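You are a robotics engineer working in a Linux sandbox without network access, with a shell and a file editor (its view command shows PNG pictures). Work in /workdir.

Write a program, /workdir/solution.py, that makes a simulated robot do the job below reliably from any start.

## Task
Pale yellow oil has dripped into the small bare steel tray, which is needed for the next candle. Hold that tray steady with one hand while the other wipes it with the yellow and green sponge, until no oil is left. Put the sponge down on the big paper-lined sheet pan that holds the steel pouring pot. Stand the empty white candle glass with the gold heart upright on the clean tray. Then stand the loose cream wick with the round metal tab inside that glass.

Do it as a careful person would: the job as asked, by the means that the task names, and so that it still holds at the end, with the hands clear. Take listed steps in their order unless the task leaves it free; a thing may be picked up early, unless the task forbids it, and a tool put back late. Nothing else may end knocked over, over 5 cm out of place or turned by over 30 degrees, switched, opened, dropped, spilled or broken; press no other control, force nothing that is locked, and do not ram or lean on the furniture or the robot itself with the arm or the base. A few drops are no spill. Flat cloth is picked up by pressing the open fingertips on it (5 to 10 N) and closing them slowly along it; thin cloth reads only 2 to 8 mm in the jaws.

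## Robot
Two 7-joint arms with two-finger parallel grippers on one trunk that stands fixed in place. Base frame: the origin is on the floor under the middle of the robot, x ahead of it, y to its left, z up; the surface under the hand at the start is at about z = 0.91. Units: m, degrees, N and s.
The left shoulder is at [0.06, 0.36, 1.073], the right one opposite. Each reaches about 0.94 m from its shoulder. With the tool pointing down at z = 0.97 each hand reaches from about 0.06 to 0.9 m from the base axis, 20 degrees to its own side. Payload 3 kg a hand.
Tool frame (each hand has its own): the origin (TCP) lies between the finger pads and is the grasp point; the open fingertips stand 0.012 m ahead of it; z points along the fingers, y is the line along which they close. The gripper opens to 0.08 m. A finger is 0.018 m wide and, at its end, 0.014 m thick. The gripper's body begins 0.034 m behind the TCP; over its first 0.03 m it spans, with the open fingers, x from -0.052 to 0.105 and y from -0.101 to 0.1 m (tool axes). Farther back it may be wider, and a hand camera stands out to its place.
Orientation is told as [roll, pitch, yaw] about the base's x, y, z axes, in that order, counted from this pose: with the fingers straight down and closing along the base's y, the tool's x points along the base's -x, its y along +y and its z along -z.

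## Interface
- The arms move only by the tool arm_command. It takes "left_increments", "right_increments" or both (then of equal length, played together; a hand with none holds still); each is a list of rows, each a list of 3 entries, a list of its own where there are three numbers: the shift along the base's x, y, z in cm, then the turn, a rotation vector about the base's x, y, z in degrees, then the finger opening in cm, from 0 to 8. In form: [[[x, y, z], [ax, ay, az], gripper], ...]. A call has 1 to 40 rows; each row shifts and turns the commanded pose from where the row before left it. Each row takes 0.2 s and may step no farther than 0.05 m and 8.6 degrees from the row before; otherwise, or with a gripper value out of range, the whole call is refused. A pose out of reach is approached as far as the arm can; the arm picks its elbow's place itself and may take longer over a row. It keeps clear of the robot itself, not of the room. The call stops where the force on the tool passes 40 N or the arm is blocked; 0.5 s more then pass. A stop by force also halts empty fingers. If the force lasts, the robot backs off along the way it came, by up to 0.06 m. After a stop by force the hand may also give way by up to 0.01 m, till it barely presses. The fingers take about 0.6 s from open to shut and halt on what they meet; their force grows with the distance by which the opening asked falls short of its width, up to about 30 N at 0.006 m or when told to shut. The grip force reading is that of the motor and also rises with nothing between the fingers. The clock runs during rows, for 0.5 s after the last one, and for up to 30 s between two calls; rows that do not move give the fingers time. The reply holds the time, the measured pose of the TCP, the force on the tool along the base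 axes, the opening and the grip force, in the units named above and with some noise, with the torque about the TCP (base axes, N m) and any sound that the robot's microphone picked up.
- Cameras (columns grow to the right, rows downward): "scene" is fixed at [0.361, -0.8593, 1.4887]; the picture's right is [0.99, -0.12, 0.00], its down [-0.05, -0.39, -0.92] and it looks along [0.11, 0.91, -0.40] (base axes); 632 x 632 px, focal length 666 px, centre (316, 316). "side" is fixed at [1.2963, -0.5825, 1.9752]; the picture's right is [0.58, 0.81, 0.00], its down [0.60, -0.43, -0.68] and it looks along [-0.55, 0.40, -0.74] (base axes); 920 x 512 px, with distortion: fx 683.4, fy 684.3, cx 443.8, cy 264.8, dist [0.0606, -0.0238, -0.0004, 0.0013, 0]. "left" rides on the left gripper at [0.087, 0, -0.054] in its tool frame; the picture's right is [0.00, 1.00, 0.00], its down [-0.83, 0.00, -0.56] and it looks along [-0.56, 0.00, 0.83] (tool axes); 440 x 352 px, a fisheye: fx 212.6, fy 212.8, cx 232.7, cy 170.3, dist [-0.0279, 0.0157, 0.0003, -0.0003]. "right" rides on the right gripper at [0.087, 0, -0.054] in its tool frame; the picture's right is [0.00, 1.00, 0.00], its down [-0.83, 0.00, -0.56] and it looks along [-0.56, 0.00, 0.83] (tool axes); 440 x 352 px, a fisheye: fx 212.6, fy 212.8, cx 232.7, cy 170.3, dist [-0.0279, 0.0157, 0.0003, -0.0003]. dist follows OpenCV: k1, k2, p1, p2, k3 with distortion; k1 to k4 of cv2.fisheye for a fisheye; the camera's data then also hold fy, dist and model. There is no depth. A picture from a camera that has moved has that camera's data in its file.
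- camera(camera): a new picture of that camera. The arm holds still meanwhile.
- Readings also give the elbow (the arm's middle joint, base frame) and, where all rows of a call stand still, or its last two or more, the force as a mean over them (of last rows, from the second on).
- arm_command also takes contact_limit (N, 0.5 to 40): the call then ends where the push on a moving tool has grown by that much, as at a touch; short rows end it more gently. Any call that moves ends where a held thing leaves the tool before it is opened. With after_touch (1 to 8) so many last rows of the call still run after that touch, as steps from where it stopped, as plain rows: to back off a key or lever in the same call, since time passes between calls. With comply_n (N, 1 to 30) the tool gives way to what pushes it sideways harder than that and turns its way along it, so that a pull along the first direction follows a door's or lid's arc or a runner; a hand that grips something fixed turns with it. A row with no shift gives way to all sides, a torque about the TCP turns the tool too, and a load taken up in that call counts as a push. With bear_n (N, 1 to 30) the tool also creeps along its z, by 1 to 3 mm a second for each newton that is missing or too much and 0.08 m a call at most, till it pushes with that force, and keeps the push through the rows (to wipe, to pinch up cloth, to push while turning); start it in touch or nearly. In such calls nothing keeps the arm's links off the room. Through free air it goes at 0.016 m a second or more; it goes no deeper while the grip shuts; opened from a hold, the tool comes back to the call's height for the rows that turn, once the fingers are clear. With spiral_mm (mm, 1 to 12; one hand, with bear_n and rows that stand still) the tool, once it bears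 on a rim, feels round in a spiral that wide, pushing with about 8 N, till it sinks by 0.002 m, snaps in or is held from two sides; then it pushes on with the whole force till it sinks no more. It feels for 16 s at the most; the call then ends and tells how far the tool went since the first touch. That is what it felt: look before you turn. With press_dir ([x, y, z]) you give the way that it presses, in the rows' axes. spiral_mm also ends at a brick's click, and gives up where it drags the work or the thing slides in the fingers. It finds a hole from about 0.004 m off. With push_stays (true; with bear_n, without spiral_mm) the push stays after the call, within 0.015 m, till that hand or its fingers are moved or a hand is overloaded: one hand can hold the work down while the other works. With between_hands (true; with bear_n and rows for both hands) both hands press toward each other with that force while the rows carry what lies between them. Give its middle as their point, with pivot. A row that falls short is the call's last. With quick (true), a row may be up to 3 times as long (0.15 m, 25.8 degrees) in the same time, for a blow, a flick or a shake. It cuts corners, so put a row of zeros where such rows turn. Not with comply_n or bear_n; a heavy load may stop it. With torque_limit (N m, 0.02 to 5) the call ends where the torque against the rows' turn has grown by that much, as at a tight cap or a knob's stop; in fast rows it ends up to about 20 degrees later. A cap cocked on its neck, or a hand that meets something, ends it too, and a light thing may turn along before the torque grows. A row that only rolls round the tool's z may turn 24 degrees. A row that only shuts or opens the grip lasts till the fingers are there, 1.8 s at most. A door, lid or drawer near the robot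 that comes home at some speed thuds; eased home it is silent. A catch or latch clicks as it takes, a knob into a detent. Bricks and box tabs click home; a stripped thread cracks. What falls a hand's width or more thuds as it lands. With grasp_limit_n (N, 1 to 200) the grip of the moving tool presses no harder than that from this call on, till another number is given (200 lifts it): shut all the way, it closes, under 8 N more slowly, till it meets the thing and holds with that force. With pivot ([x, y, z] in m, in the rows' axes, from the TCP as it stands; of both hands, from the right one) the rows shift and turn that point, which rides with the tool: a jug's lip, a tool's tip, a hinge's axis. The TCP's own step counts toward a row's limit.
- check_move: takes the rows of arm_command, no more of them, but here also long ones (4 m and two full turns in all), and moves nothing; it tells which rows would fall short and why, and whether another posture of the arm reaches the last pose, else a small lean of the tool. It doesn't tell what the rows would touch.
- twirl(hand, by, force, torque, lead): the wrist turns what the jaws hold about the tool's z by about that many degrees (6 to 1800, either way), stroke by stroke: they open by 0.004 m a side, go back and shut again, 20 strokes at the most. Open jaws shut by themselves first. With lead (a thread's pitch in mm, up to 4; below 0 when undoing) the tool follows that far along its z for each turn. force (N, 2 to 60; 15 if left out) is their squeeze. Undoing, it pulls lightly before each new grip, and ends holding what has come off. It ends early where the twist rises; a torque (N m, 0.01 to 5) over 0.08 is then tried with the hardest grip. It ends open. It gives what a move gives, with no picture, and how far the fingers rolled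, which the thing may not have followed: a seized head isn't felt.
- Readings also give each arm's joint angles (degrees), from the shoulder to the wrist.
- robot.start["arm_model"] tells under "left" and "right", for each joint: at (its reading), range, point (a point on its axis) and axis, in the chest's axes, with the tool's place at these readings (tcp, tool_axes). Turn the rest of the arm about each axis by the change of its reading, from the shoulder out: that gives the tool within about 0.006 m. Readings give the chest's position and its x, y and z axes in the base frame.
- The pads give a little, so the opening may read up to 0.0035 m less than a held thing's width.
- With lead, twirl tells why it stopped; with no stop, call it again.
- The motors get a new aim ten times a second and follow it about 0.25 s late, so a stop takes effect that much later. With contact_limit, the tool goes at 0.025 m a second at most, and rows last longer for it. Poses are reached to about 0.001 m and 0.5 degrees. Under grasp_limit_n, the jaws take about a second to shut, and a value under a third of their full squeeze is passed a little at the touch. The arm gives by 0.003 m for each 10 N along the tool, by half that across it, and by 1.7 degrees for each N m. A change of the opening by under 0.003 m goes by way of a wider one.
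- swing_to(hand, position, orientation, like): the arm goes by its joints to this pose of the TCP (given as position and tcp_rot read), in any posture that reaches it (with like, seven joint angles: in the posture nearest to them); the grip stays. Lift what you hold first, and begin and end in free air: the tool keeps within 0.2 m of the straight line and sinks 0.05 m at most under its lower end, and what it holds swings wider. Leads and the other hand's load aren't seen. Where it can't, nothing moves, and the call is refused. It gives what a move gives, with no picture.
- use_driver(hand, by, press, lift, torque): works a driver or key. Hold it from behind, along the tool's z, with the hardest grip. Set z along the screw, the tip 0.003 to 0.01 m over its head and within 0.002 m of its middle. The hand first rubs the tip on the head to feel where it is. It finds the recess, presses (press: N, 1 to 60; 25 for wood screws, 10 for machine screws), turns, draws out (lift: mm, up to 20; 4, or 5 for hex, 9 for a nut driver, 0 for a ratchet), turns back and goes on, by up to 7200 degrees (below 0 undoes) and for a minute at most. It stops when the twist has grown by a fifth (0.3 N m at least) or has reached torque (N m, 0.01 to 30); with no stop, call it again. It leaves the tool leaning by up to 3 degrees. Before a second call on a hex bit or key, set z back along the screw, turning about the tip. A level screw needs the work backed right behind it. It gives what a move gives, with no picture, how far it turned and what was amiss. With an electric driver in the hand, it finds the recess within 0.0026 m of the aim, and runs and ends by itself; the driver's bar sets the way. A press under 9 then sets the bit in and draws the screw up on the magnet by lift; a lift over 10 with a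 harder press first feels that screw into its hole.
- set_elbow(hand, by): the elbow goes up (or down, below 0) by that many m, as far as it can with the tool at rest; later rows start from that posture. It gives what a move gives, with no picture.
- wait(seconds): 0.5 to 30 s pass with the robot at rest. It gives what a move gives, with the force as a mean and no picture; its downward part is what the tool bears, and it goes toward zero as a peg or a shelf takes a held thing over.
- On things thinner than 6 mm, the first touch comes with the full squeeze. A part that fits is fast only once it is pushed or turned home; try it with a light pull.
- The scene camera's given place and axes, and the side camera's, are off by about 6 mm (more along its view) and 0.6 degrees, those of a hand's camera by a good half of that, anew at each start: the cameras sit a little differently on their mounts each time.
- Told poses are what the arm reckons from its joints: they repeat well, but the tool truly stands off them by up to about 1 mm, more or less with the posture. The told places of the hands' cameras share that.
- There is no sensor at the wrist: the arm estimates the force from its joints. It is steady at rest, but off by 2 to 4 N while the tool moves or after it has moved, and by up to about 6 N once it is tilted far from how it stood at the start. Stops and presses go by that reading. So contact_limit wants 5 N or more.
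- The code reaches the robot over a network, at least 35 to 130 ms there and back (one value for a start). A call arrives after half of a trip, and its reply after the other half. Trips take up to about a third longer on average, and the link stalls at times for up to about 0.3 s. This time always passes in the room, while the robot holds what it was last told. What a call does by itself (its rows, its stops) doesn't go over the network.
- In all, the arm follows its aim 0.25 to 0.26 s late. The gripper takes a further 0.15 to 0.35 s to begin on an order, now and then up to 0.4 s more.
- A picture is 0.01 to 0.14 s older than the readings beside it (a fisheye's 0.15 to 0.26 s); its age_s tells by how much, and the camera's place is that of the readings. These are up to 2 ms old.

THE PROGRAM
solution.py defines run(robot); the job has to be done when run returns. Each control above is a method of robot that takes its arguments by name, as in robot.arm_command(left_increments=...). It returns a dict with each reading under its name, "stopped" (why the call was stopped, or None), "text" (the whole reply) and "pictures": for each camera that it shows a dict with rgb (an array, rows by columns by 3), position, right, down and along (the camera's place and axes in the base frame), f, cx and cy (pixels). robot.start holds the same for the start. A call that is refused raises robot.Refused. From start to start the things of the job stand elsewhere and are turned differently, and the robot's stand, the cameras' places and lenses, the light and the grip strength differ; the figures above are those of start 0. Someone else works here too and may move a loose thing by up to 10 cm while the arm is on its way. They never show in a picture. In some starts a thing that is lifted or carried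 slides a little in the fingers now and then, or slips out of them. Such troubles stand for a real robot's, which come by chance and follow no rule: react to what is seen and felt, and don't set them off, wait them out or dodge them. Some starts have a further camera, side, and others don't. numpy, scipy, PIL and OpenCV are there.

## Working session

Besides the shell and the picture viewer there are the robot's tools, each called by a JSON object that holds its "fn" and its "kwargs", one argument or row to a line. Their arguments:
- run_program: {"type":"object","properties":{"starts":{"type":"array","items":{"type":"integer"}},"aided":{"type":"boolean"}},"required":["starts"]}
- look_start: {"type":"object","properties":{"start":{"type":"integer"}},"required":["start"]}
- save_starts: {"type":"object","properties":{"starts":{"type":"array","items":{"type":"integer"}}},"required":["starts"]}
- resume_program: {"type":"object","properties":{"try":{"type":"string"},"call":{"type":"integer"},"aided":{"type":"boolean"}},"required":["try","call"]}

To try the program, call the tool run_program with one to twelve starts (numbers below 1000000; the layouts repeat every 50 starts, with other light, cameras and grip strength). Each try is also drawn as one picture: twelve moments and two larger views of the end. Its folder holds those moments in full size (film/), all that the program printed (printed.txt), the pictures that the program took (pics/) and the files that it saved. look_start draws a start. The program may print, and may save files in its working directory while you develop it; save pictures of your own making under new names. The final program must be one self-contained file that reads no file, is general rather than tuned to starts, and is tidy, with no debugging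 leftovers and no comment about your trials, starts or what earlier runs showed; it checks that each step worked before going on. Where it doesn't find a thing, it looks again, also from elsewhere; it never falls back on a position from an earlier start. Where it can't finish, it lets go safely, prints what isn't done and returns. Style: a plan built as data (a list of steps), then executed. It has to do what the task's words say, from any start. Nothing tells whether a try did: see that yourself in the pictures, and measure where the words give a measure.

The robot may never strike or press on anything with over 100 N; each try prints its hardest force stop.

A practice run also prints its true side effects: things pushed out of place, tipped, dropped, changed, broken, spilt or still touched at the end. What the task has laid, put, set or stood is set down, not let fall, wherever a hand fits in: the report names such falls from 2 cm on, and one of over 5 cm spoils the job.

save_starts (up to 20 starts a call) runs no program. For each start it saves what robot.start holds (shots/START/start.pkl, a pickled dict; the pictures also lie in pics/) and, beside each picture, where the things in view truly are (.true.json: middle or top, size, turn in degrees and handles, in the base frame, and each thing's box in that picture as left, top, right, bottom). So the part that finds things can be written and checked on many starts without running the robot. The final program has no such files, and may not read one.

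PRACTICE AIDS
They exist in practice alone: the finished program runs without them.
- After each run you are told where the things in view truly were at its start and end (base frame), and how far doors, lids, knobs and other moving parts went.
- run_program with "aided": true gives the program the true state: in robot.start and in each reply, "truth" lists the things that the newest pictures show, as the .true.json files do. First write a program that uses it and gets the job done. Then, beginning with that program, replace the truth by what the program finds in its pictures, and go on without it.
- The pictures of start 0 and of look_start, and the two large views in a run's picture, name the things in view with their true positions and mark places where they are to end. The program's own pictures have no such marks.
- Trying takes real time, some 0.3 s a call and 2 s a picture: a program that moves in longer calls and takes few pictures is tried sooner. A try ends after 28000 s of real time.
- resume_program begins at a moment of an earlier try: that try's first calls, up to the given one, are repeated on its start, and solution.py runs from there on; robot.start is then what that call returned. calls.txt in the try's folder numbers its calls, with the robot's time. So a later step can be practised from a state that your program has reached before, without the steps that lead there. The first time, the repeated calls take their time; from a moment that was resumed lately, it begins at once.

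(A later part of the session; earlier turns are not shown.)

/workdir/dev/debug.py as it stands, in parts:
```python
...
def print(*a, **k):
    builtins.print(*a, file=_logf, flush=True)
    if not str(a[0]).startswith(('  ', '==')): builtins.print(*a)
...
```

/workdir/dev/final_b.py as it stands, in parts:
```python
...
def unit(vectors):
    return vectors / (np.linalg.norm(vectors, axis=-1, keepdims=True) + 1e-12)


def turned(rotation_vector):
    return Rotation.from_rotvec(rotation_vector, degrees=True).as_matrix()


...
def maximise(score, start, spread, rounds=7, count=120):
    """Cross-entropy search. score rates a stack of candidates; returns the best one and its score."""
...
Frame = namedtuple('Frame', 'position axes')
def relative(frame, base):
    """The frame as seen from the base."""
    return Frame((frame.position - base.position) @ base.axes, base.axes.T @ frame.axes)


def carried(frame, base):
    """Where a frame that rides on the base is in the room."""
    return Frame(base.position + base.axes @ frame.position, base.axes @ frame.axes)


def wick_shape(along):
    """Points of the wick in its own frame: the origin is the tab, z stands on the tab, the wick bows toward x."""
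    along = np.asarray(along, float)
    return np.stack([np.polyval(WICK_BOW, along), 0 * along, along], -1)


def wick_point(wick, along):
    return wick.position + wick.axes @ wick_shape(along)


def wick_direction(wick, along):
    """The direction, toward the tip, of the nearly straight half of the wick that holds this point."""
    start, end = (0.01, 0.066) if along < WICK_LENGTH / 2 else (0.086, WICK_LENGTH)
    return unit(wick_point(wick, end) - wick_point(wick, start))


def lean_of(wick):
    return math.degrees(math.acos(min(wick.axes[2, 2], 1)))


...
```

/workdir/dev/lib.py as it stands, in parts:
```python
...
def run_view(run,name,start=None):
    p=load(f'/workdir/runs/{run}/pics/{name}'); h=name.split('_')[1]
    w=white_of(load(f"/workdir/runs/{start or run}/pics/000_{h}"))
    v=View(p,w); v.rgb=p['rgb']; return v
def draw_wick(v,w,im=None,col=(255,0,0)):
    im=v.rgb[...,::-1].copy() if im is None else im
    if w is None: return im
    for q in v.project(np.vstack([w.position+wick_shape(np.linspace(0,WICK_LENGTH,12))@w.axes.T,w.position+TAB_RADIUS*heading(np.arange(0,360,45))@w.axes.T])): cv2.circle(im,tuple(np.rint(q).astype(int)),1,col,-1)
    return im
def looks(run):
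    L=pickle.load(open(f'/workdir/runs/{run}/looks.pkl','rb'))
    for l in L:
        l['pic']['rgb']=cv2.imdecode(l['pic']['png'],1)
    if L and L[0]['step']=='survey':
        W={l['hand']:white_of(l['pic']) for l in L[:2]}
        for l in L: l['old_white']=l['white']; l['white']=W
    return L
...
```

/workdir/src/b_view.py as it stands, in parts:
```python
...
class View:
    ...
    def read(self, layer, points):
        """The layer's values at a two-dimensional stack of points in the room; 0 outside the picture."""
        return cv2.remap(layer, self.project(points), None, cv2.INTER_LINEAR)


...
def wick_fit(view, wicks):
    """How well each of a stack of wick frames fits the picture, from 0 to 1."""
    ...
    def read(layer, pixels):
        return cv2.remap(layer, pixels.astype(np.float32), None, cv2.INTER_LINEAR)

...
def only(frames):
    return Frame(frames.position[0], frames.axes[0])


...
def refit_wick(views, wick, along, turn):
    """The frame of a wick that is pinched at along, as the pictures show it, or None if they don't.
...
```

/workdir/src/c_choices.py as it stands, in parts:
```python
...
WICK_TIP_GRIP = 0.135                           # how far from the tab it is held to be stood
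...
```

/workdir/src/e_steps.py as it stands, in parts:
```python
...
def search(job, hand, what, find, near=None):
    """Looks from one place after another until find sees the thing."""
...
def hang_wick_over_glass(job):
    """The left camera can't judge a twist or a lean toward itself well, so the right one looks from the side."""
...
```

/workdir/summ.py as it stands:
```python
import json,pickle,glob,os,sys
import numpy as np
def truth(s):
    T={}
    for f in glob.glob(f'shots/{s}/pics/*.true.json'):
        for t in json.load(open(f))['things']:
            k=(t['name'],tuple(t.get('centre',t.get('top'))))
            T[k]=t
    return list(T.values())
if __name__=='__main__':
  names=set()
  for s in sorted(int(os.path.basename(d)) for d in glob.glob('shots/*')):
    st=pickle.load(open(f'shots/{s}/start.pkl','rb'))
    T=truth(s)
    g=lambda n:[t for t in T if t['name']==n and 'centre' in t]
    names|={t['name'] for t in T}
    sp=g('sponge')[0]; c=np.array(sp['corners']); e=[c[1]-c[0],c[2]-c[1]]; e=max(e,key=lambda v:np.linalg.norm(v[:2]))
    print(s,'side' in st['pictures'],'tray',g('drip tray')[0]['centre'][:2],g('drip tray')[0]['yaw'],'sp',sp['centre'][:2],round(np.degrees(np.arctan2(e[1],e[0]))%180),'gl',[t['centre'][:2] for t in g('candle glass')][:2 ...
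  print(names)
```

View /tmp/m.png

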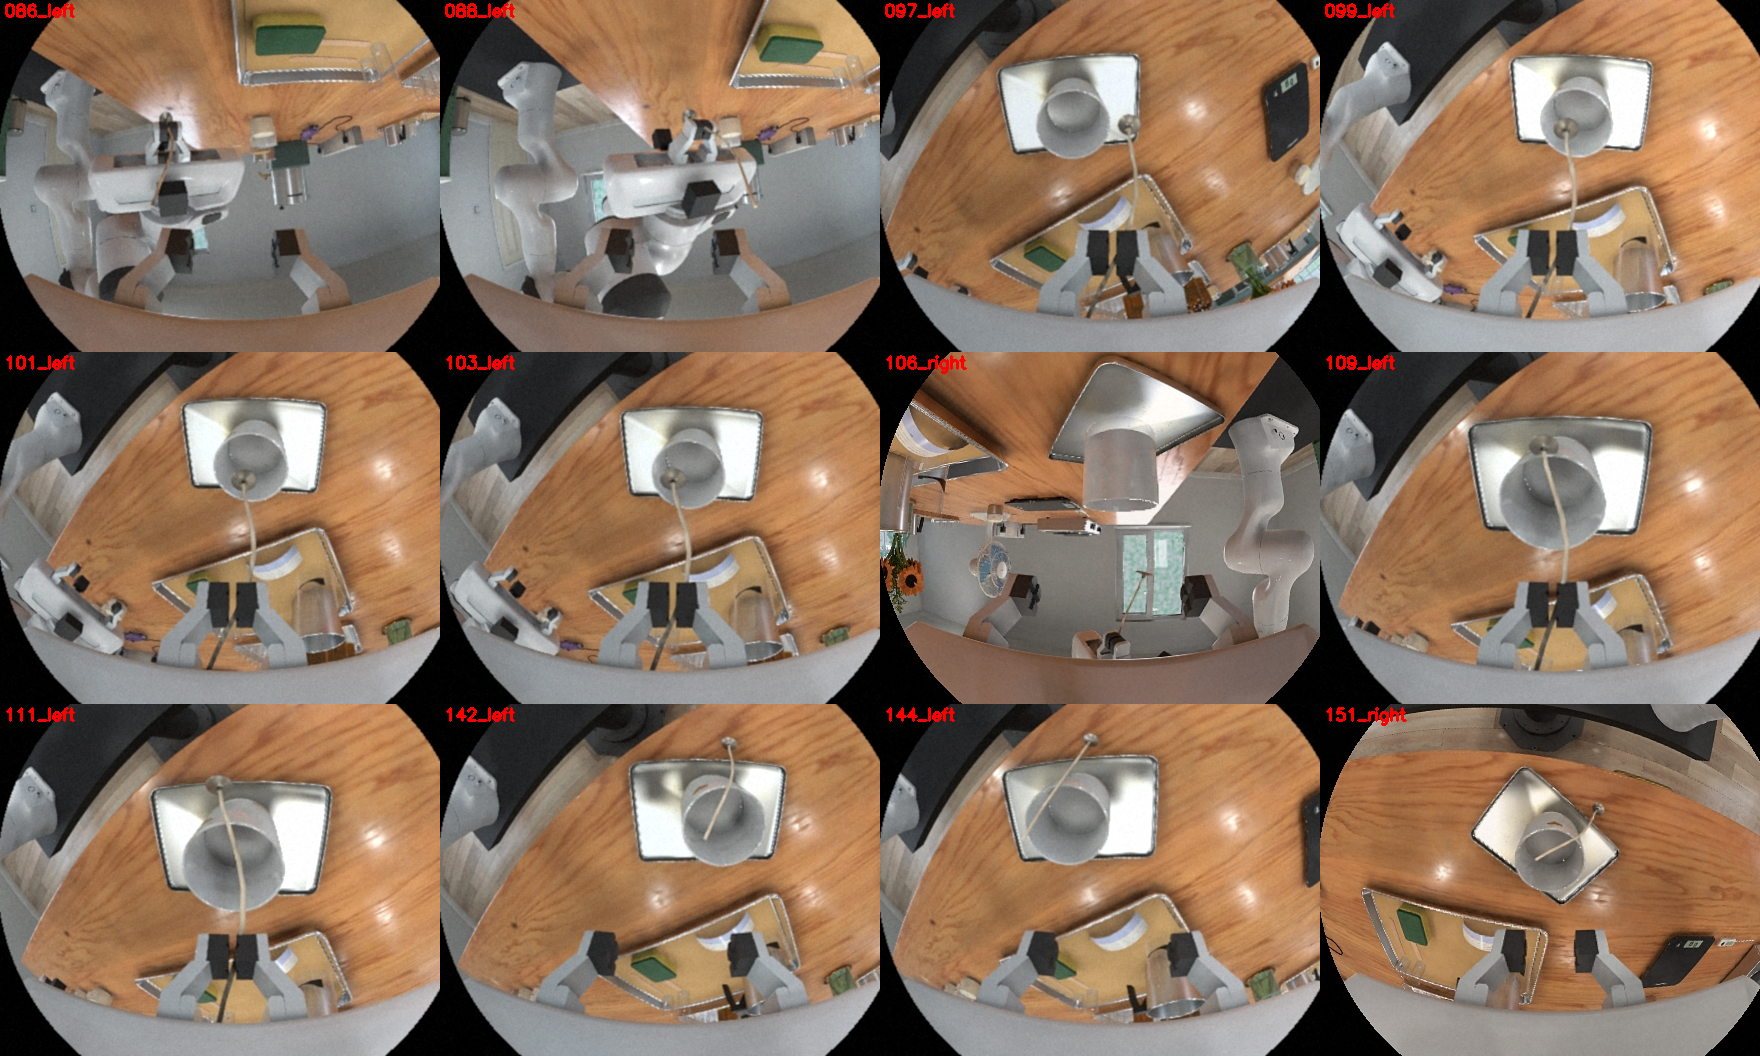

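```bash
cd /workdir; grep -n "def wick_fit" -B32 -A42 solution.py | sed -n 1,110p; cat dev/lib.py
```

```text
471-    def score(places, margin=0.002):
472-        return np.mean([glass_fit(view, places, margin) for view in views], 0)
473-
474-    cells = raised(grid(area, 0.004).reshape(-1, 2), FLOOR_Z)
475-    rough = np.concatenate([score(part, 0.003) for part in np.array_split(cells, len(cells) // 2000 + 1)])
476-    place, fit = maximise(lambda places: score(places) - 500 * (places[:, 2] - FLOOR_Z) ** 2,
477-                          cells[rough.argmax()], [0.004, 0.004, 0.004], 6)
478-    return place[:2] if fit > 0.7 else None
479-
480-
481-def glass_hang(view, centre, z):
482-    """How far below the height z the white wall of a glass with this axis ends, as seen from close by."""
483-    depths = np.arange(0.03, 0.11, 0.001)
484-    near_side = GLASS_RADIUS * heading(bearing(view.position - at_height(centre, 0)) + np.arange(-20, 21, 5))
485-    white = view.read(view.grey, at_height(centre, z) + near_side - depths[:, None, None] * UP).mean(1)
486-    return depths[np.cumsum(white).argmax()]
487-
488-
489-def is_cream(middle, *sides):
490-    """Whether a line is warm in colour, or at least warmer than a cool ground."""
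491-    return middle[..., 1] > np.minimum(np.max(sides, 0)[..., 1] + 0.035, 0.05)
492-
493-
494-def strand_evidence(middle, *sides):
495-    """0 to 1 for a thin cream line on an even ground: paler than a coloured one, or warmer than a grey one."""
496-    low, high = np.min(sides, 0), np.max(sides, 0)
497-    rise = middle - high - 0.25 * (high - low)
498-    contrast = np.maximum(rise[..., 0] * (low[..., 1] > 0.35), rise[..., 1] * (high[..., 1] < 0.4))
499-    even = np.clip((0.6 - (high - low)[..., 0]) / 0.3, 0, 1)
500-    return np.tanh(np.maximum(contrast, 0) / 0.15) * even * low[..., 2] * is_cream(middle, *sides)
501-
502-
503:def wick_fit(view, wicks):
504-    """How well each of a stack of wick frames fits the picture, from 0 to 1."""
505-    def shown(local):
506-        points = wicks.position[:, None] + np.einsum('nij,mj->nmi', wicks.axes, local)
507-        return view.project(points), np.linalg.norm(points - view.position, axis=-1, keepdims=True)
508-
509-    def read(layer, pixels):
510-        return cv2.remap(layer, pixels.astype(np.float32), None, cv2.INTER_LINEAR)
511-
512-    def bordered(pixels, normals):
513-        return (read(view.edges, pixels) * doubled(normals[..., 0], normals[..., 1])).sum(-1)
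514-
515-    line, distance = shown(wick_shape(np.r_[np.linspace(0.01, WICK_LENGTH - 0.003, 26), WICK_LENGTH + 0.005]))
516-    across, radius = unit(np.gradient(line, axis=1))[..., ::-1] * [1, -1], 0.0012 * view.focal[0] / distance
517-    samples = [read(view.strand, line + k * (radius + 2) * across) for k in (0, -1, 1, -1.8, 1.8)]
518-    borders = np.minimum(*(bordered(line + k * (radius + 0.7) * across, across) for k in (-1, 1)))
519-    strand = 0.6 * strand_evidence(*samples) + 0.4 * np.maximum(borders, 0) * is_cream(*samples)
520-    edge, _ = shown(TAB_RADIUS * heading(np.arange(0, 360, 30)))
521-    outward = unit(edge - edge.mean(1, keepdims=True))
522-    step = np.abs(read(view.logs, edge - 1.2 * outward) - read(view.logs, edge + 2.0 * outward)).max(-1)
523-    tab = (np.tanh(step / 0.25) * read(view.clear, edge)).mean(1)
524-    return 0.75 * strand[:, :-1].mean(1) + 0.25 * tab - 0.06 * strand[:, -1]       # the last point is past the tip
525-
526-
527-def rim_balls(flat, half, z, radius):
528-    points = placed(flat, outline(half, z, radius))
529-    return np.c_[points, np.full(len(points), radius)]
530-
531-
532-def lying_wick_guesses(view, area, count=6):
533-    """The (x, y, yaw) and bow of the places where thin pale lines follow the wick's curve best."""
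534-    step, pad = 0.0025, 32
535-    cells = raised(grid(area, step / 2), FLOOR_Z + 0.005)
536-    raster = view.read(view.strand, cells)
537-    raster[..., 2] *= np.linalg.norm((cells - view.position)[..., :2], axis=-1) < 0.3      # farther off it is too thin
538-    lines = []
539-    for direction in np.arange(8) * 22.5:
540-        shift = np.rint(3 * heading(direction + 90)[:2]).astype(int)
541-        evidence = strand_evidence(raster, *(np.roll(raster, k * shift, (0, 1)) for k in (-1, 1, -2, 2)))
542-        lines.append(np.pad(cv2.dilate(np.float32(evidence), np.ones((3, 3)))[::2, ::2], pad))
543-    rows, columns = np.array(lines[0].shape) - 2 * pad
544-    shape, guesses = wick_shape(np.linspace(0.01, WICK_LENGTH - 0.003, 16)), []
545-    for bow in (-1, 1):
import sys,glob,time,json,os; sys.path[:0]=['/workdir','/workdir/dev']
from summ import truth; from io_ import load; from mont import mont
for f in sorted(glob.glob('/workdir/src/[a-d]_*.py')): exec(compile(open(f).read(),f,'exec'))
def thing(T,name): return [t for t in T if t['name']==name and 'centre' in t]
def spyaw(sp):
    k=np.array(sp['corners']); return bearing(max([k[1]-k[0],k[2]-k[1]],key=lambda v:length(v[:2])))
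import pickle
def start_views(s):
    S=pickle.load(open(f'/workdir/shots/{s}/start.pkl','rb')); V={}
    P={h:Pose(S[h+'_position'],*S[h+'_tcp_rot'][::-1]) for h in HANDS}
    for h in HANDS:
        f=finger_balls(0.08); f[:,:3]=P[h].position+f[:,:3]@P[h].axes.T
        V[h]=View(S['pictures'][h],white_of(S['pictures'][h]),np.vstack([f,arm_balls(OTHER[h],P[OTHER[h]],0.08)])); V[h].rgb=S['pictures'][h]['rgb']
    return V
def show(layer): return ((np.clip(layer,-1,1)+1)*127).astype(np.uint8)
def run_view(run,name,start=None):
    p=load(f'/workdir/runs/{run}/pics/{name}'); h=name.split('_')[1]
    w=white_of(load(f"/workdir/runs/{start or run}/pics/000_{h}"))
    v=View(p,w); v.rgb=p['rgb']; return v
def draw_wick(v,w,im=None,col=(255,0,0)):
    im=v.rgb[...,::-1].copy() if im is None else im
    if w is None: return im
    for q in v.project(np.vstack([w.position+wick_shape(np.linspace(0,WICK_LENGTH,12))@w.axes.T,w.position+TAB_RADIUS*heading(np.arange(0,360,45))@w.axes.T])): cv2.circle(im,tuple(np.rint(q).astype(int)),1,col,-1)
    return im
def looks(run):
    L=pickle.load(open(f'/workdir/runs/{run}/looks.pkl','rb'))
    for l in L:
        l['pic']['rgb']=cv2.imdecode(l['pic']['png'],1)
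    if L and L[0]['step']=='survey':
        W={l['hand']:white_of(l['pic']) for l in L[:2]}
        for l in L: l['old_white']=l['white']; l['white']=W
    return L
class FakeRobot:
    pass
def arms_of(l):
    a=Arms.__new__(Arms); a.readings=l['readings']; a.white=l['white']; a.load=l['load']; a.opening=l['opening']; return a
def lview(l):
    v=arms_of(l).view(l['hand'],l['pic']); v.rgb=l['pic']['rgb']; return v
def ltruth(l,name):
    return thing(l['pic'].get('truth') or l['readings'].get('truth') or [],name)
```

```bash
cd /workdir/dev; cat > r704.py <<'E'
from lib import *
def hand_of(v):
    # tool axes from camera axes
    C=np.array([[0,1,0],[-0.8271,0,-0.5621],[-0.5621,0,0.8271]])
    axes=v.axes.T@C
    u,_,vt=np.linalg.svd(axes); axes=u@vt
    return Frame(v.position-axes@np.array([0.087,0,-0.054]),axes)
def held0(sign):
    w=Frame(np.zeros(3),np.eye(3)); along=-wick_direction(w,WICK_TIP_GRIP); n=sign*w.axes[:,1]
    return relative(w,Frame(wick_point(w,WICK_TIP_GRIP),np.c_[n,np.cross(along,n),along]))
def fitv(v,w): return float(wick_fit(v,Frame(w.position[None],w.axes[None]))[0])
if __name__=='__main__':
    run='081_start704'
    names='097_left 099_left 101_left 103_left 106_right 109_left 111_left'.split()
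    V=[run_view(run,n) for n in names]
    H=[hand_of(v) for v in V]; H[4]=H[3]
    held=min((held0(s) for s in (1,-1)),key=lambda h:lean_of(carried(h,H[0])))
    ims=[]
    for n,v,h,turn in zip(names,V,H,[[3,2,3]]*4+[[4,.3,12]]+[[.5,1,1]]*2):
        w0=carried(held,h); w=refit_wick([v],w0,WICK_TIP_GRIP,turn)
        if w is None and turn==[3,2,3]: w=refit_wick([v],w0,WICK_TIP_GRIP,[15,12,10]); print('wide')
        print(n,np.round(h.position,3),'before',np.round(w0.axes[:,2],2),None if w is None else (np.round(w.axes[:,2],2),np.round(w.position,3)),np.round(refit_wick.fit,2))
        ims.append(draw_wick(v,w,draw_wick(v,w0,col=(255,0,0)),col=(0,0,255)))
        if w is not None: held=relative(w,h)
        if n=='103_left': at=held
    w=refit_wick(V[3:5],carried(at,H[3]),WICK_TIP_GRIP,[15,3,12]); print('joint',np.round(w.axes[:,2],2),np.round(w.position,3),np.round(refit_wick.fit,2),[fitv(v,w) for v in V[3:5]])
    ims.append(draw_wick(V[4],w,col=(0,0,255)))
    cv2.imwrite('/tmp/m.png',np.vstack([np.hstack(ims[:4]),np.hstack(ims[4:])]))
E
python r704.py
```

```text
wide
097_left [0.426 0.132 1.159] before [ 0. -0.  1.] (array([-0.21, -0.31,  0.93]), array([0.449, 0.167, 1.031])) [  0.51  -1.8   -0.68  -2.89   0.05 -21.43  -3.6 ]
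099_left [0.422 0.126 1.159] before [-0.01  0.01  1.  ] (array([0.06, 0.01, 1.  ]), array([0.408, 0.118, 1.025])) [ 0.33 -1.4  -0.26  4.8   3.3   2.64 -0.49]
101_left [0.421 0.126 1.16 ] before [-0.  0.  1.] (array([ 0.03, -0.01,  1.  ]), array([0.413, 0.12 , 1.025])) [ 0.36 -1.61 -5.05  3.31  1.77  0.54 -0.18]
103_left [0.422 0.126 1.159] before [ 0.07 -0.04  1.  ] (array([0.11, 0.02, 0.99]), array([0.403, 0.117, 1.026])) [ 0.33 -1.93 -2.68  4.21 -0.62  4.14 -0.92]
106_right [0.422 0.126 1.159] before [0.11 0.02 0.99] None [ 0.23  1.31 -2.84  5.27 16.34  0.07  3.05]
109_left [0.421 0.126 1.079] before [ 0.11 -0.04  0.99] (array([ 0.11, -0.05,  0.99]), array([0.401, 0.126, 0.946])) [ 0.42 -2.33 -5.26  3.4   0.05 -0.19 -0.2 ]
111_left [0.409 0.132 1.081] before [ 0.11 -0.05  0.99] (array([ 0.1 , -0.06,  0.99]), array([0.39 , 0.133, 0.947])) [ 0.37 -5.68 -1.38  1.28  0.05 -0.69 -0.16]Traceback (most recent call last):
  File "/workdir/dev/r704.py", line 26, in <module>
    w=refit_wick(V[3:5],carried(at,H[3]),WICK_TIP_GRIP,[15,3,12]); print('joint',np.round(w.axes[:,2],2),np.round(w.position,3),np.round(refit_wick.fit,2),[fitv(v,w) for v in V[3:5]])
                                                                                          ^^^^^^
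AttributeError: 'NoneType' object has no attribute 'axes'
```

View /tmp/m.png

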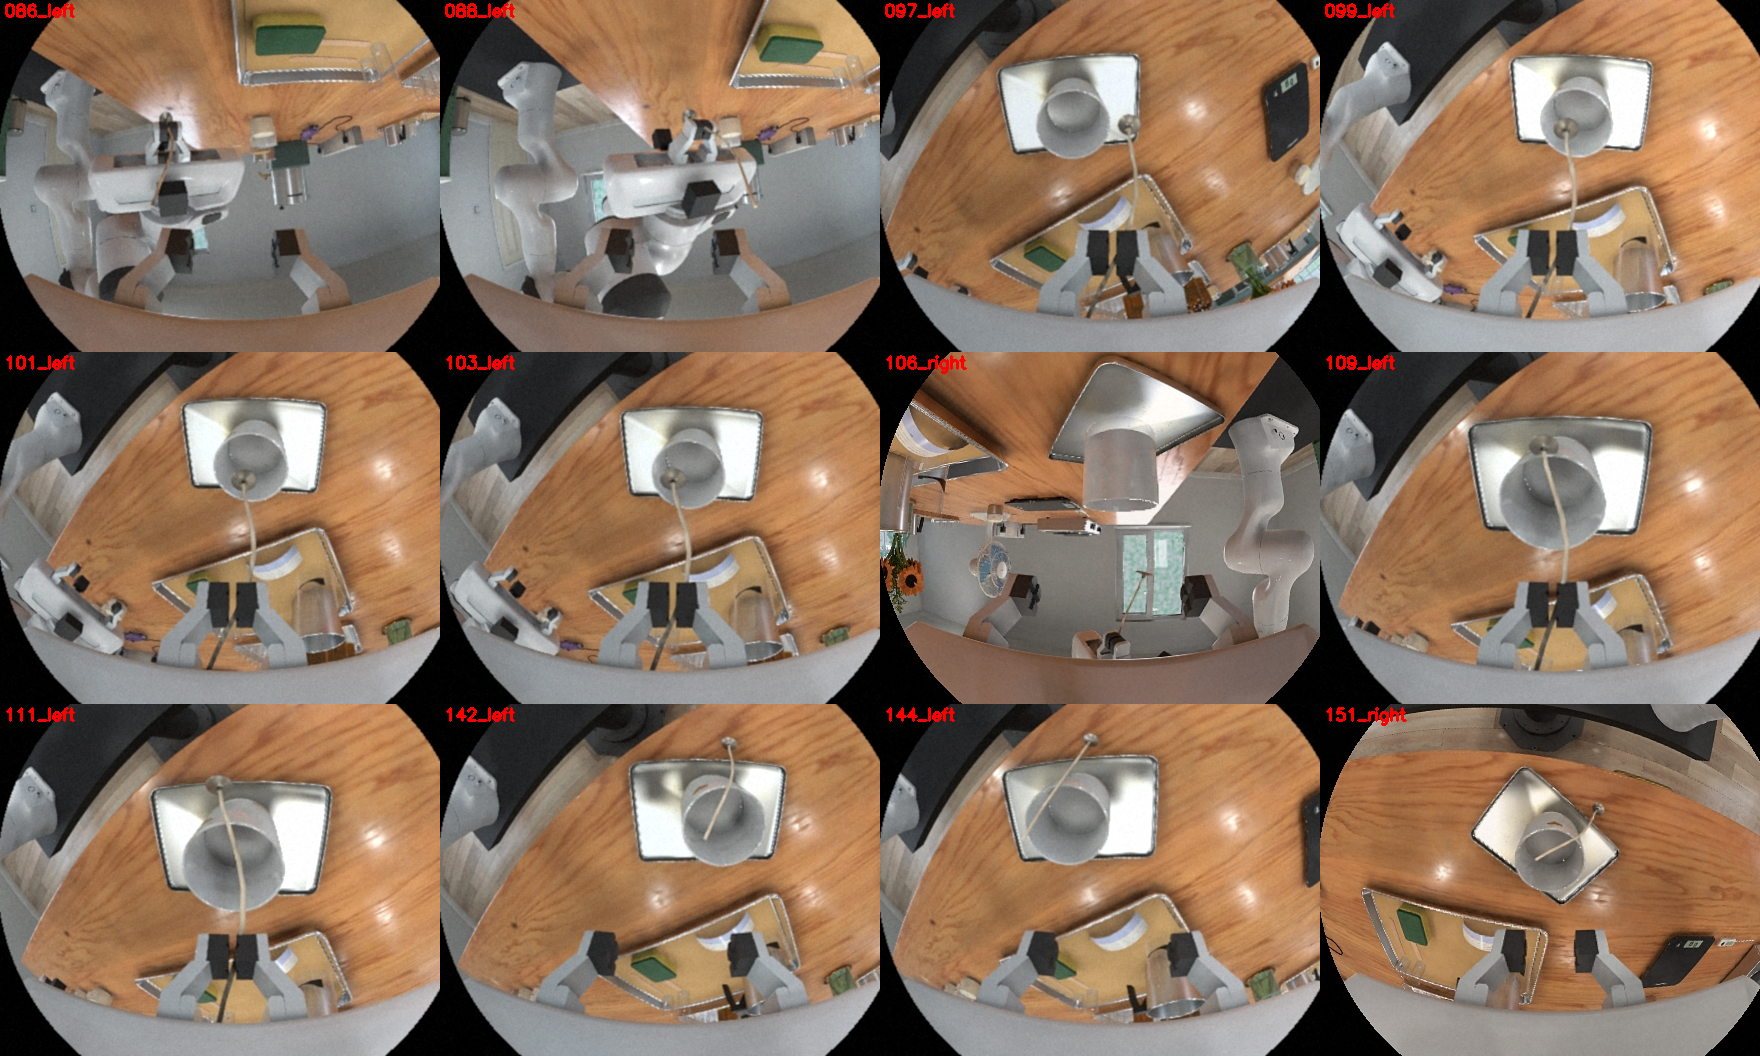

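```bash
cd /workdir/dev; cat > r704b.py <<'E'
from r704 import *
run='081_start704'
names='103_left 106_right 109_left'.split()
V=[run_view(run,n) for n in names]; H=hand_of(V[0])
held=min((held0(s) for s in (1,-1)),key=lambda h:lean_of(carried(h,hand_of(run_view(run,'097_left')))))
w0=carried(held,H)
best=[]
for along in (0.135,0.12,0.105,0.09):
  for tw in range(-180,180,30):
    axes=w0.axes@turned(tw*unit(wick_shape(0.149)-wick_shape(0.086)))
    base=Frame(H.position-axes@wick_shape(along),axes); pivot=wick_shape(along)
    def frames(c):
        t=turned(c[:,3:]); return Frame(base.position+(pivot+c[:,:3]-t@pivot)@base.axes.T,base.axes@t)
    sp=np.r_[.003,.003,.005,12,10,12]
    c,f=maximise(lambda c:np.mean([wick_fit(v,frames(c)) for v in V[:2]],0)-.008*((c/sp)**2).sum(1),np.zeros(6),sp,9,600)
    best.append((f,along,tw,c,only(frames(c[None]))))
best.sort(key=lambda b:-b[0])
for f,a,tw,c,w in best[:6]: print(round(f,2),a,tw,np.round(c*[1000,1000,1000,1,1,1],1),np.round(w.position,3),np.round(w.axes[:,2],2),np.round(w.axes[:,0],2),[round(fitv(v,w),2) for v in V[:2]])
w=best[0][4]
def crop(im,x,y): return cv2.resize(im[y:y+230,x:x+140],None,fx=2.5,fy=2.5,interpolation=cv2.INTER_CUBIC)
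ims=[crop(V[0].rgb[...,::-1],160,100),crop(draw_wick(V[0],w,col=(0,0,255)),160,100),crop(V[1].rgb[...,::-1],170,100),crop(draw_wick(V[1],w,col=(0,0,255)),170,100)]
L=looks('079_start45'); i=[k for k,l in enumerate(L) if l['step']=='hang_wick_over_glass' and l['hand']=='right'][0]
ims+=[crop(L[i-1]['pic']['rgb'][...,::-1],160,100)]
cv2.imwrite('/tmp/m2.png',np.hstack(ims))
E
python r704b.py
```

```text
0.3 0.12 -30 [-0.6 -0.3  0.7 -1.6 -2.1 -1.8] [0.388 0.096 1.048] [0.2  0.21 0.96] [ 0.88  0.39 -0.26] [0.24, 0.36]
0.29 0.12 0 [-1.  -2.3  0.6  5.5 -2.6 -8.6] [0.389 0.095 1.048] [0.23 0.17 0.96] [ 0.65  0.7  -0.28] [0.26, 0.36]
0.29 0.135 60 [  3.8   0.7  -6.9 -10.2  -1.9   3.7] [0.442 0.098 1.022] [-0.14  0.16  0.98] [-0.51  0.83 -0.21] [0.44, 0.21]
0.29 0.09 -60 [ 5.  -2.  -2.4  4.5 -5.9 -1.7] [0.397 0.122 1.069] [0.15 0.04 0.99] [ 0.98 -0.11 -0.15] [0.22, 0.42]
0.28 0.135 90 [  4.4  -0.6  -6.3  -5.5   2.  -18.7] [0.445 0.099 1.023] [-0.16  0.17  0.97] [-0.61  0.76 -0.23] [0.44, 0.23]
0.28 0.12 -60 [ 0.  -0.3 -0.5 -8.7 -4.8 -3.8] [0.388 0.096 1.047] [0.19 0.26 0.95] [ 0.98 -0.14 -0.15] [0.23, 0.34]
```

View /tmp/m2.png

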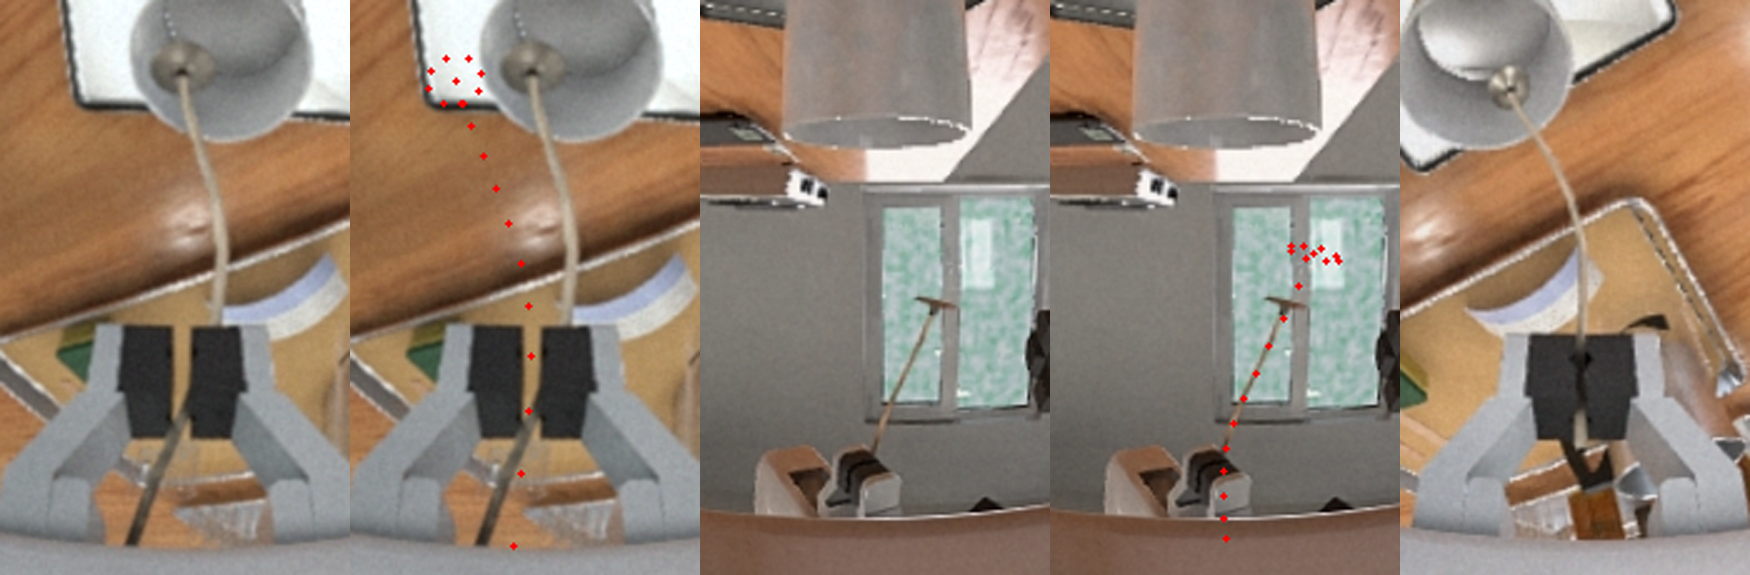

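```bash
cd /workdir; python - <<'E'
import glob,re
for f in sorted(glob.glob('runs/07[0349]_*/log.txt')+glob.glob('runs/06[0-9]_*/log.txt')):
    s=open(f).read()
    for m in re.finditer(r'== hang_wick_over_glass.*?\n(.*?)(?=\n==)',s,re.S):
        rows=m.group(1).split('\n'); out=[]; side=None; last='l'
        for l in rows:
            mm=re.match(r'\s+[\d.]+ ([lr]) n',l)
            if mm: last=mm.group(1)
            if mm and last=='l': w=re.search(r' w ([\d.]+)',l).group(1)
            if 'refit_wick' in l:
                v=eval(re.search(r'fit (\[[^\]]*\])\s+T',l).group(1))
                if last=='r' : side=v
                else: out.append('%s%.2f(y%.0f)'%('N' if 'None' in l else '',v[0],v[5]))
        print(f[5:-8].replace('_start',' '),w,' '.join(out),'| side',side and (side[0],[round(x) for x in side[1:]]), 'FAIL' if 'Not done' in s else '')
E
```

```text
063 80 0.0017 0.46(y1) | side (0.41, [2, -4, 6, 1, 0, 5]) 
064 206 0.0015 0.47(y1) | side (0.42, [2, -3, -6, 2, 0, 3]) 
064 209 0.0016 0.46(y-1) | side (0.48, [2, -2, 2, -1, 0, -1]) 
064 211 0.0016 0.56(y0) | side (0.29, [6, 1, -3, 1, 0, -4]) 
064 213 0.0016 0.49(y1) 0.55(y-0) | side (0.33, [0, 1, -1, -3, 0, -3]) 
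064 215 0.0016 0.48(y1) | side (0.55, [3, -5, 3, 0, 0, 2]) 
064 217 0.0016 0.47(y-1) | side (0.39, [3, -6, -6, 2, 0, -3]) 
064 219 0.0016 0.45(y-1) | side (0.32, [2, 2, 7, -1, 0, -3]) 
064 222 0.0015 0.51(y0) | side (0.39, [2, 0, 0, 1, 0, -7]) 
064 226 0.0016 0.42(y-0) 0.45(y0) | side (0.42, [4, -2, -4, 0, 0, -6]) 
064 231 0.0018 0.45(y0) | side (0.32, [1, 1, 7, -3, 0, -1]) 
064 235 0.0017 0.48(y-1) | side (0.45, [1, 1, -5, -3, 0, -12]) 
070 303 0.0016 0.41(y-1) 0.41(y1) | side (0.44, [4, 1, 0, -2, 0, -5]) 
070 308 0.0015 0.51(y-0) | side (0.37, [0, 1, 3, -4, 0, -8]) 
070 311 0.0016 0.54(y-1) 0.56(y-0) | side (0.39, [1, -9, -4, 3, 0, -8]) FAIL
070 312 0.0017 0.52(y-1) | side (0.42, [1, -1, 2, 1, 0, 2]) 
070 317 0.0017 0.48(y-1) 0.43(y2) | side (0.38, [4, -4, 1, -2, 0, -2]) 
070 320 0.0019 0.45(y-5) 0.47(y0) | side (0.42, [2, 3, -7, 0, 0, -1]) 
070 324 0.0015 N0.24(y2) 0.35(y4) N0.24(y-0) N0.28(y3) | side None FAIL
070 324 0.0015 N0.24(y-1) N0.26(y2) | side None FAIL
070 324 0.0015 N0.24(y-0) N0.27(y1) | side None FAIL
070 324 0.0015 N0.23(y-1) N0.26(y2) | side None FAIL
070 324 0.0015 N0.25(y-0) N0.28(y3) | side None FAIL
070 324 0.0015 N0.25(y1) N0.26(y3) | side None FAIL
070 328 0.0016 0.47(y-1) | side (0.4, [3, -2, 2, -1, 0, -5]) 
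070 329 0.0017 0.53(y-0) | side (0.41, [2, -4, 1, -1, 0, -1]) 
070 335 0.0016 0.48(y-0) | side (0.49, [5, -1, 1, -1, 0, -5]) 
073 228 0.0018 0.46(y-2) 0.43(y0) | side (0.39, [1, 0, -1, -5, 0, -16]) 
073 311 0.0019 0.47(y-3) 0.49(y-1) | side (0.38, [1, -3, 1, -3, 0, -12]) 
073 320 0.0019 0.40(y0) | side (0.47, [-2, 1, -5, -1, 0, 2]) 
073 324 0.0019 0.50(y-1) 0.45(y0) | side (0.41, [0, 0, -2, -3, 0, -10]) 
073 402 0.002 0.47(y-2) | side (0.44, [1, 4, -2, 0, 0, 5]) 
073 416 0.0019 0.48(y-1) | side (0.49, [2, -6, 0, 0, 0, 5]) 
073 430 0.0018 0.40(y-2) | side (0.49, [2, 0, 1, -2, 0, -10]) 
073 433 0.0017 0.46(y0) | side (0.43, [0, 2, 1, -2, 0, -2]) 
074 402 0.002 0.45(y-2) | side (0.44, [-1, 2, 2, 1, 0, 13]) 
079 215 0.0016 0.50(y-0) | side (0.5, [2, -5, 2, 0, 0, 9]) 
079 222 0.0017 0.47(y-0) | side (0.38, [1, 1, -7, -2, 0, -3]) 
079 329 0.0017 0.52(y-1) | side (0.45, [0, -4, -1, -2, 0, 4]) 
079 38 0.0029 0.33(y-4) 0.47(y-5) 0.51(y0) | side (0.34, [2, -2, 4, 4, 0, -12]) 
079 45 0.0018 0.49(y-1) | side (0.43, [2, 3, -5, -2, 0, -1]) 
```

```bash
cd /workdir; python - <<'E'
import cv2,numpy as np
t=[]
for k,ns in ((47,'091_left 093_left 106_left 108_right 112_left 123_left 125_right 128_left'),(48,'098_left 102_right 106_left 113_left')):
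  for n in ns.split():
    im=cv2.imread(f'runs/081_start{k}/pics/{n}.png'); cv2.putText(im,f'{k} {n}',(4,16),0,.55,(0,0,255),2); t.append(im)
cv2.imwrite('/tmp/m3.png',np.vstack([np.hstack(t[i:i+4]) for i in (0,4,8)]))
E
```

```text
(no output)
```

View /tmp/m3.png

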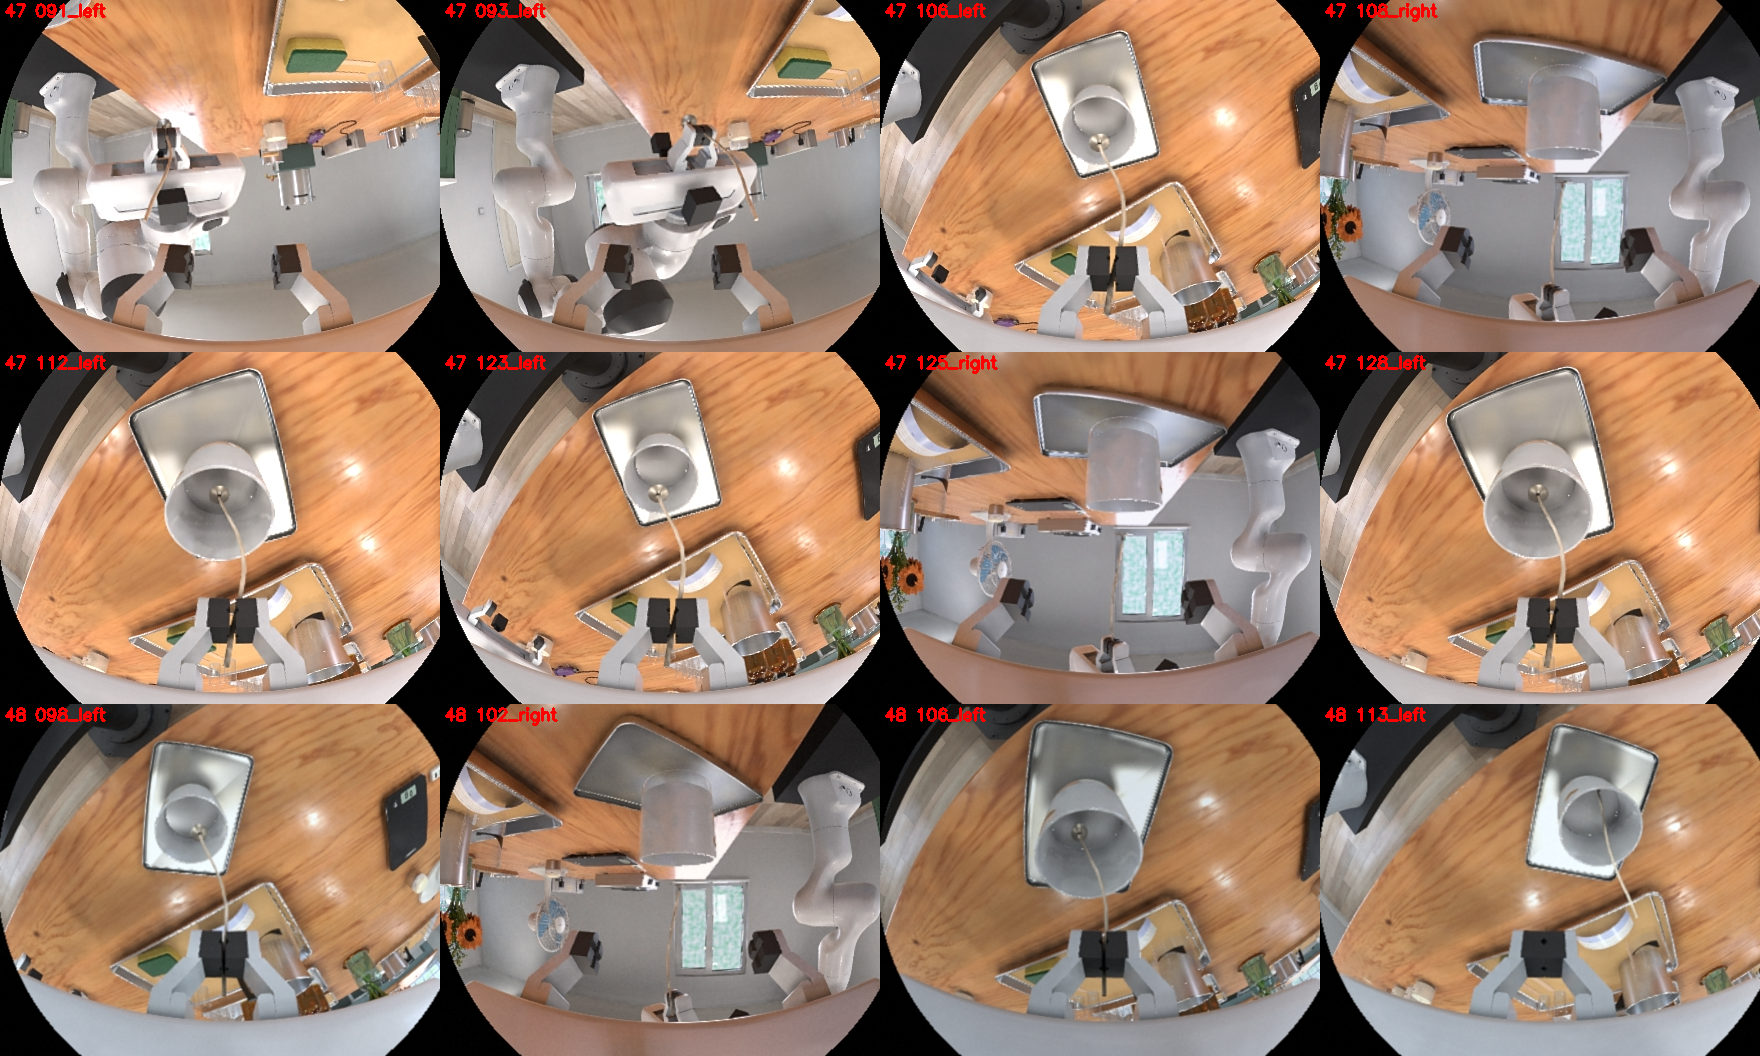

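```bash
cd /workdir; cmp solution.py dev/final_candidate_081.py && echo same; cat dev/oilcheck.py; ls runs | tail -30
```

```text
same
import sys,glob,json,cv2,numpy as np,os
sys.path.insert(0,'/workdir')
import importlib.util
spec=importlib.util.spec_from_file_location('S','/workdir/dev/final_candidate_075.py'); S=importlib.util.module_from_spec(spec); spec.loader.exec_module(S)
def rect(path,tray):
    p=json.load(open(path[:-4]+'.json')); im=cv2.imread(path)
    u,v=np.meshgrid(np.linspace(-.105,.105,300),np.linspace(-.075,.075,214))
    P=S.placed(tray,np.c_[u.ravel(),v.ravel(),np.full(u.size,0.913)])
    c=(P-np.array(p['position']))@np.array([p['right'],p['down'],p['along']]).T
    r=np.hypot(c[:,0],c[:,1]); th=np.arctan2(r,c[:,2]); k=p['dist']
    td=th*(1+k[0]*th**2+k[1]*th**4+k[2]*th**6+k[3]*th**8)
    x=p['f']*td*c[:,0]/r+p['cx']; y=p['fy']*td*c[:,1]/r+p['cy']
    return cv2.remap(im,np.float32(x.reshape(u.shape)),np.float32(y.reshape(u.shape)),cv2.INTER_CUBIC)
def sheet(runs,out):
    rows=[]
    for run,tray in runs:
        fs=[f for f in sorted(glob.glob(f'/workdir/runs/{run}/pics/*.png')) if not os.path.basename(f).startswith('000')]
        t=[rect(f,tray) for f in fs[3:7]]
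        for a,f,w in zip(t,fs[3:7],('before','before','after','after')): cv2.putText(a,f'{run[9:]} {w} {os.path.basename(f)[:-4]}',(3,12),0,.42,(0,0,255),1)
        rows.append(np.hstack(t))
    cv2.imwrite(out,np.vstack(rows))
if __name__=='__main__':
    T={36:(.47,.08,-90),37:(.401,.182,97),38:(.42,.13,-90),39:(.47,.08,-90),40:(.474,.167,-72),41:(.478,.142,74),42:(.52,.08,-90),43:(.42,.13,-90),44:(.47,.13,-90),45:(.47,.13,-90)}
    R=[(f'075_start{k}',v) for k,v in T.items()]
    sheet(R[:5],'/tmp/oil_a.png'); sheet(R[5:],'/tmp/oil_b.png')
074_start402
075_start36
075_start37
075_start38
075_start39
075_start40
075_start41
075_start42
075_start43
075_start44
075_start45
076_start38
077_start38
078_start38
079_start215
079_start222
079_start329
079_start38
079_start45
080_start38
081_start46
081_start47
081_start48
081_start49
081_start704
081_start711
081_start718
081_start724
081_start729
081_start733
```

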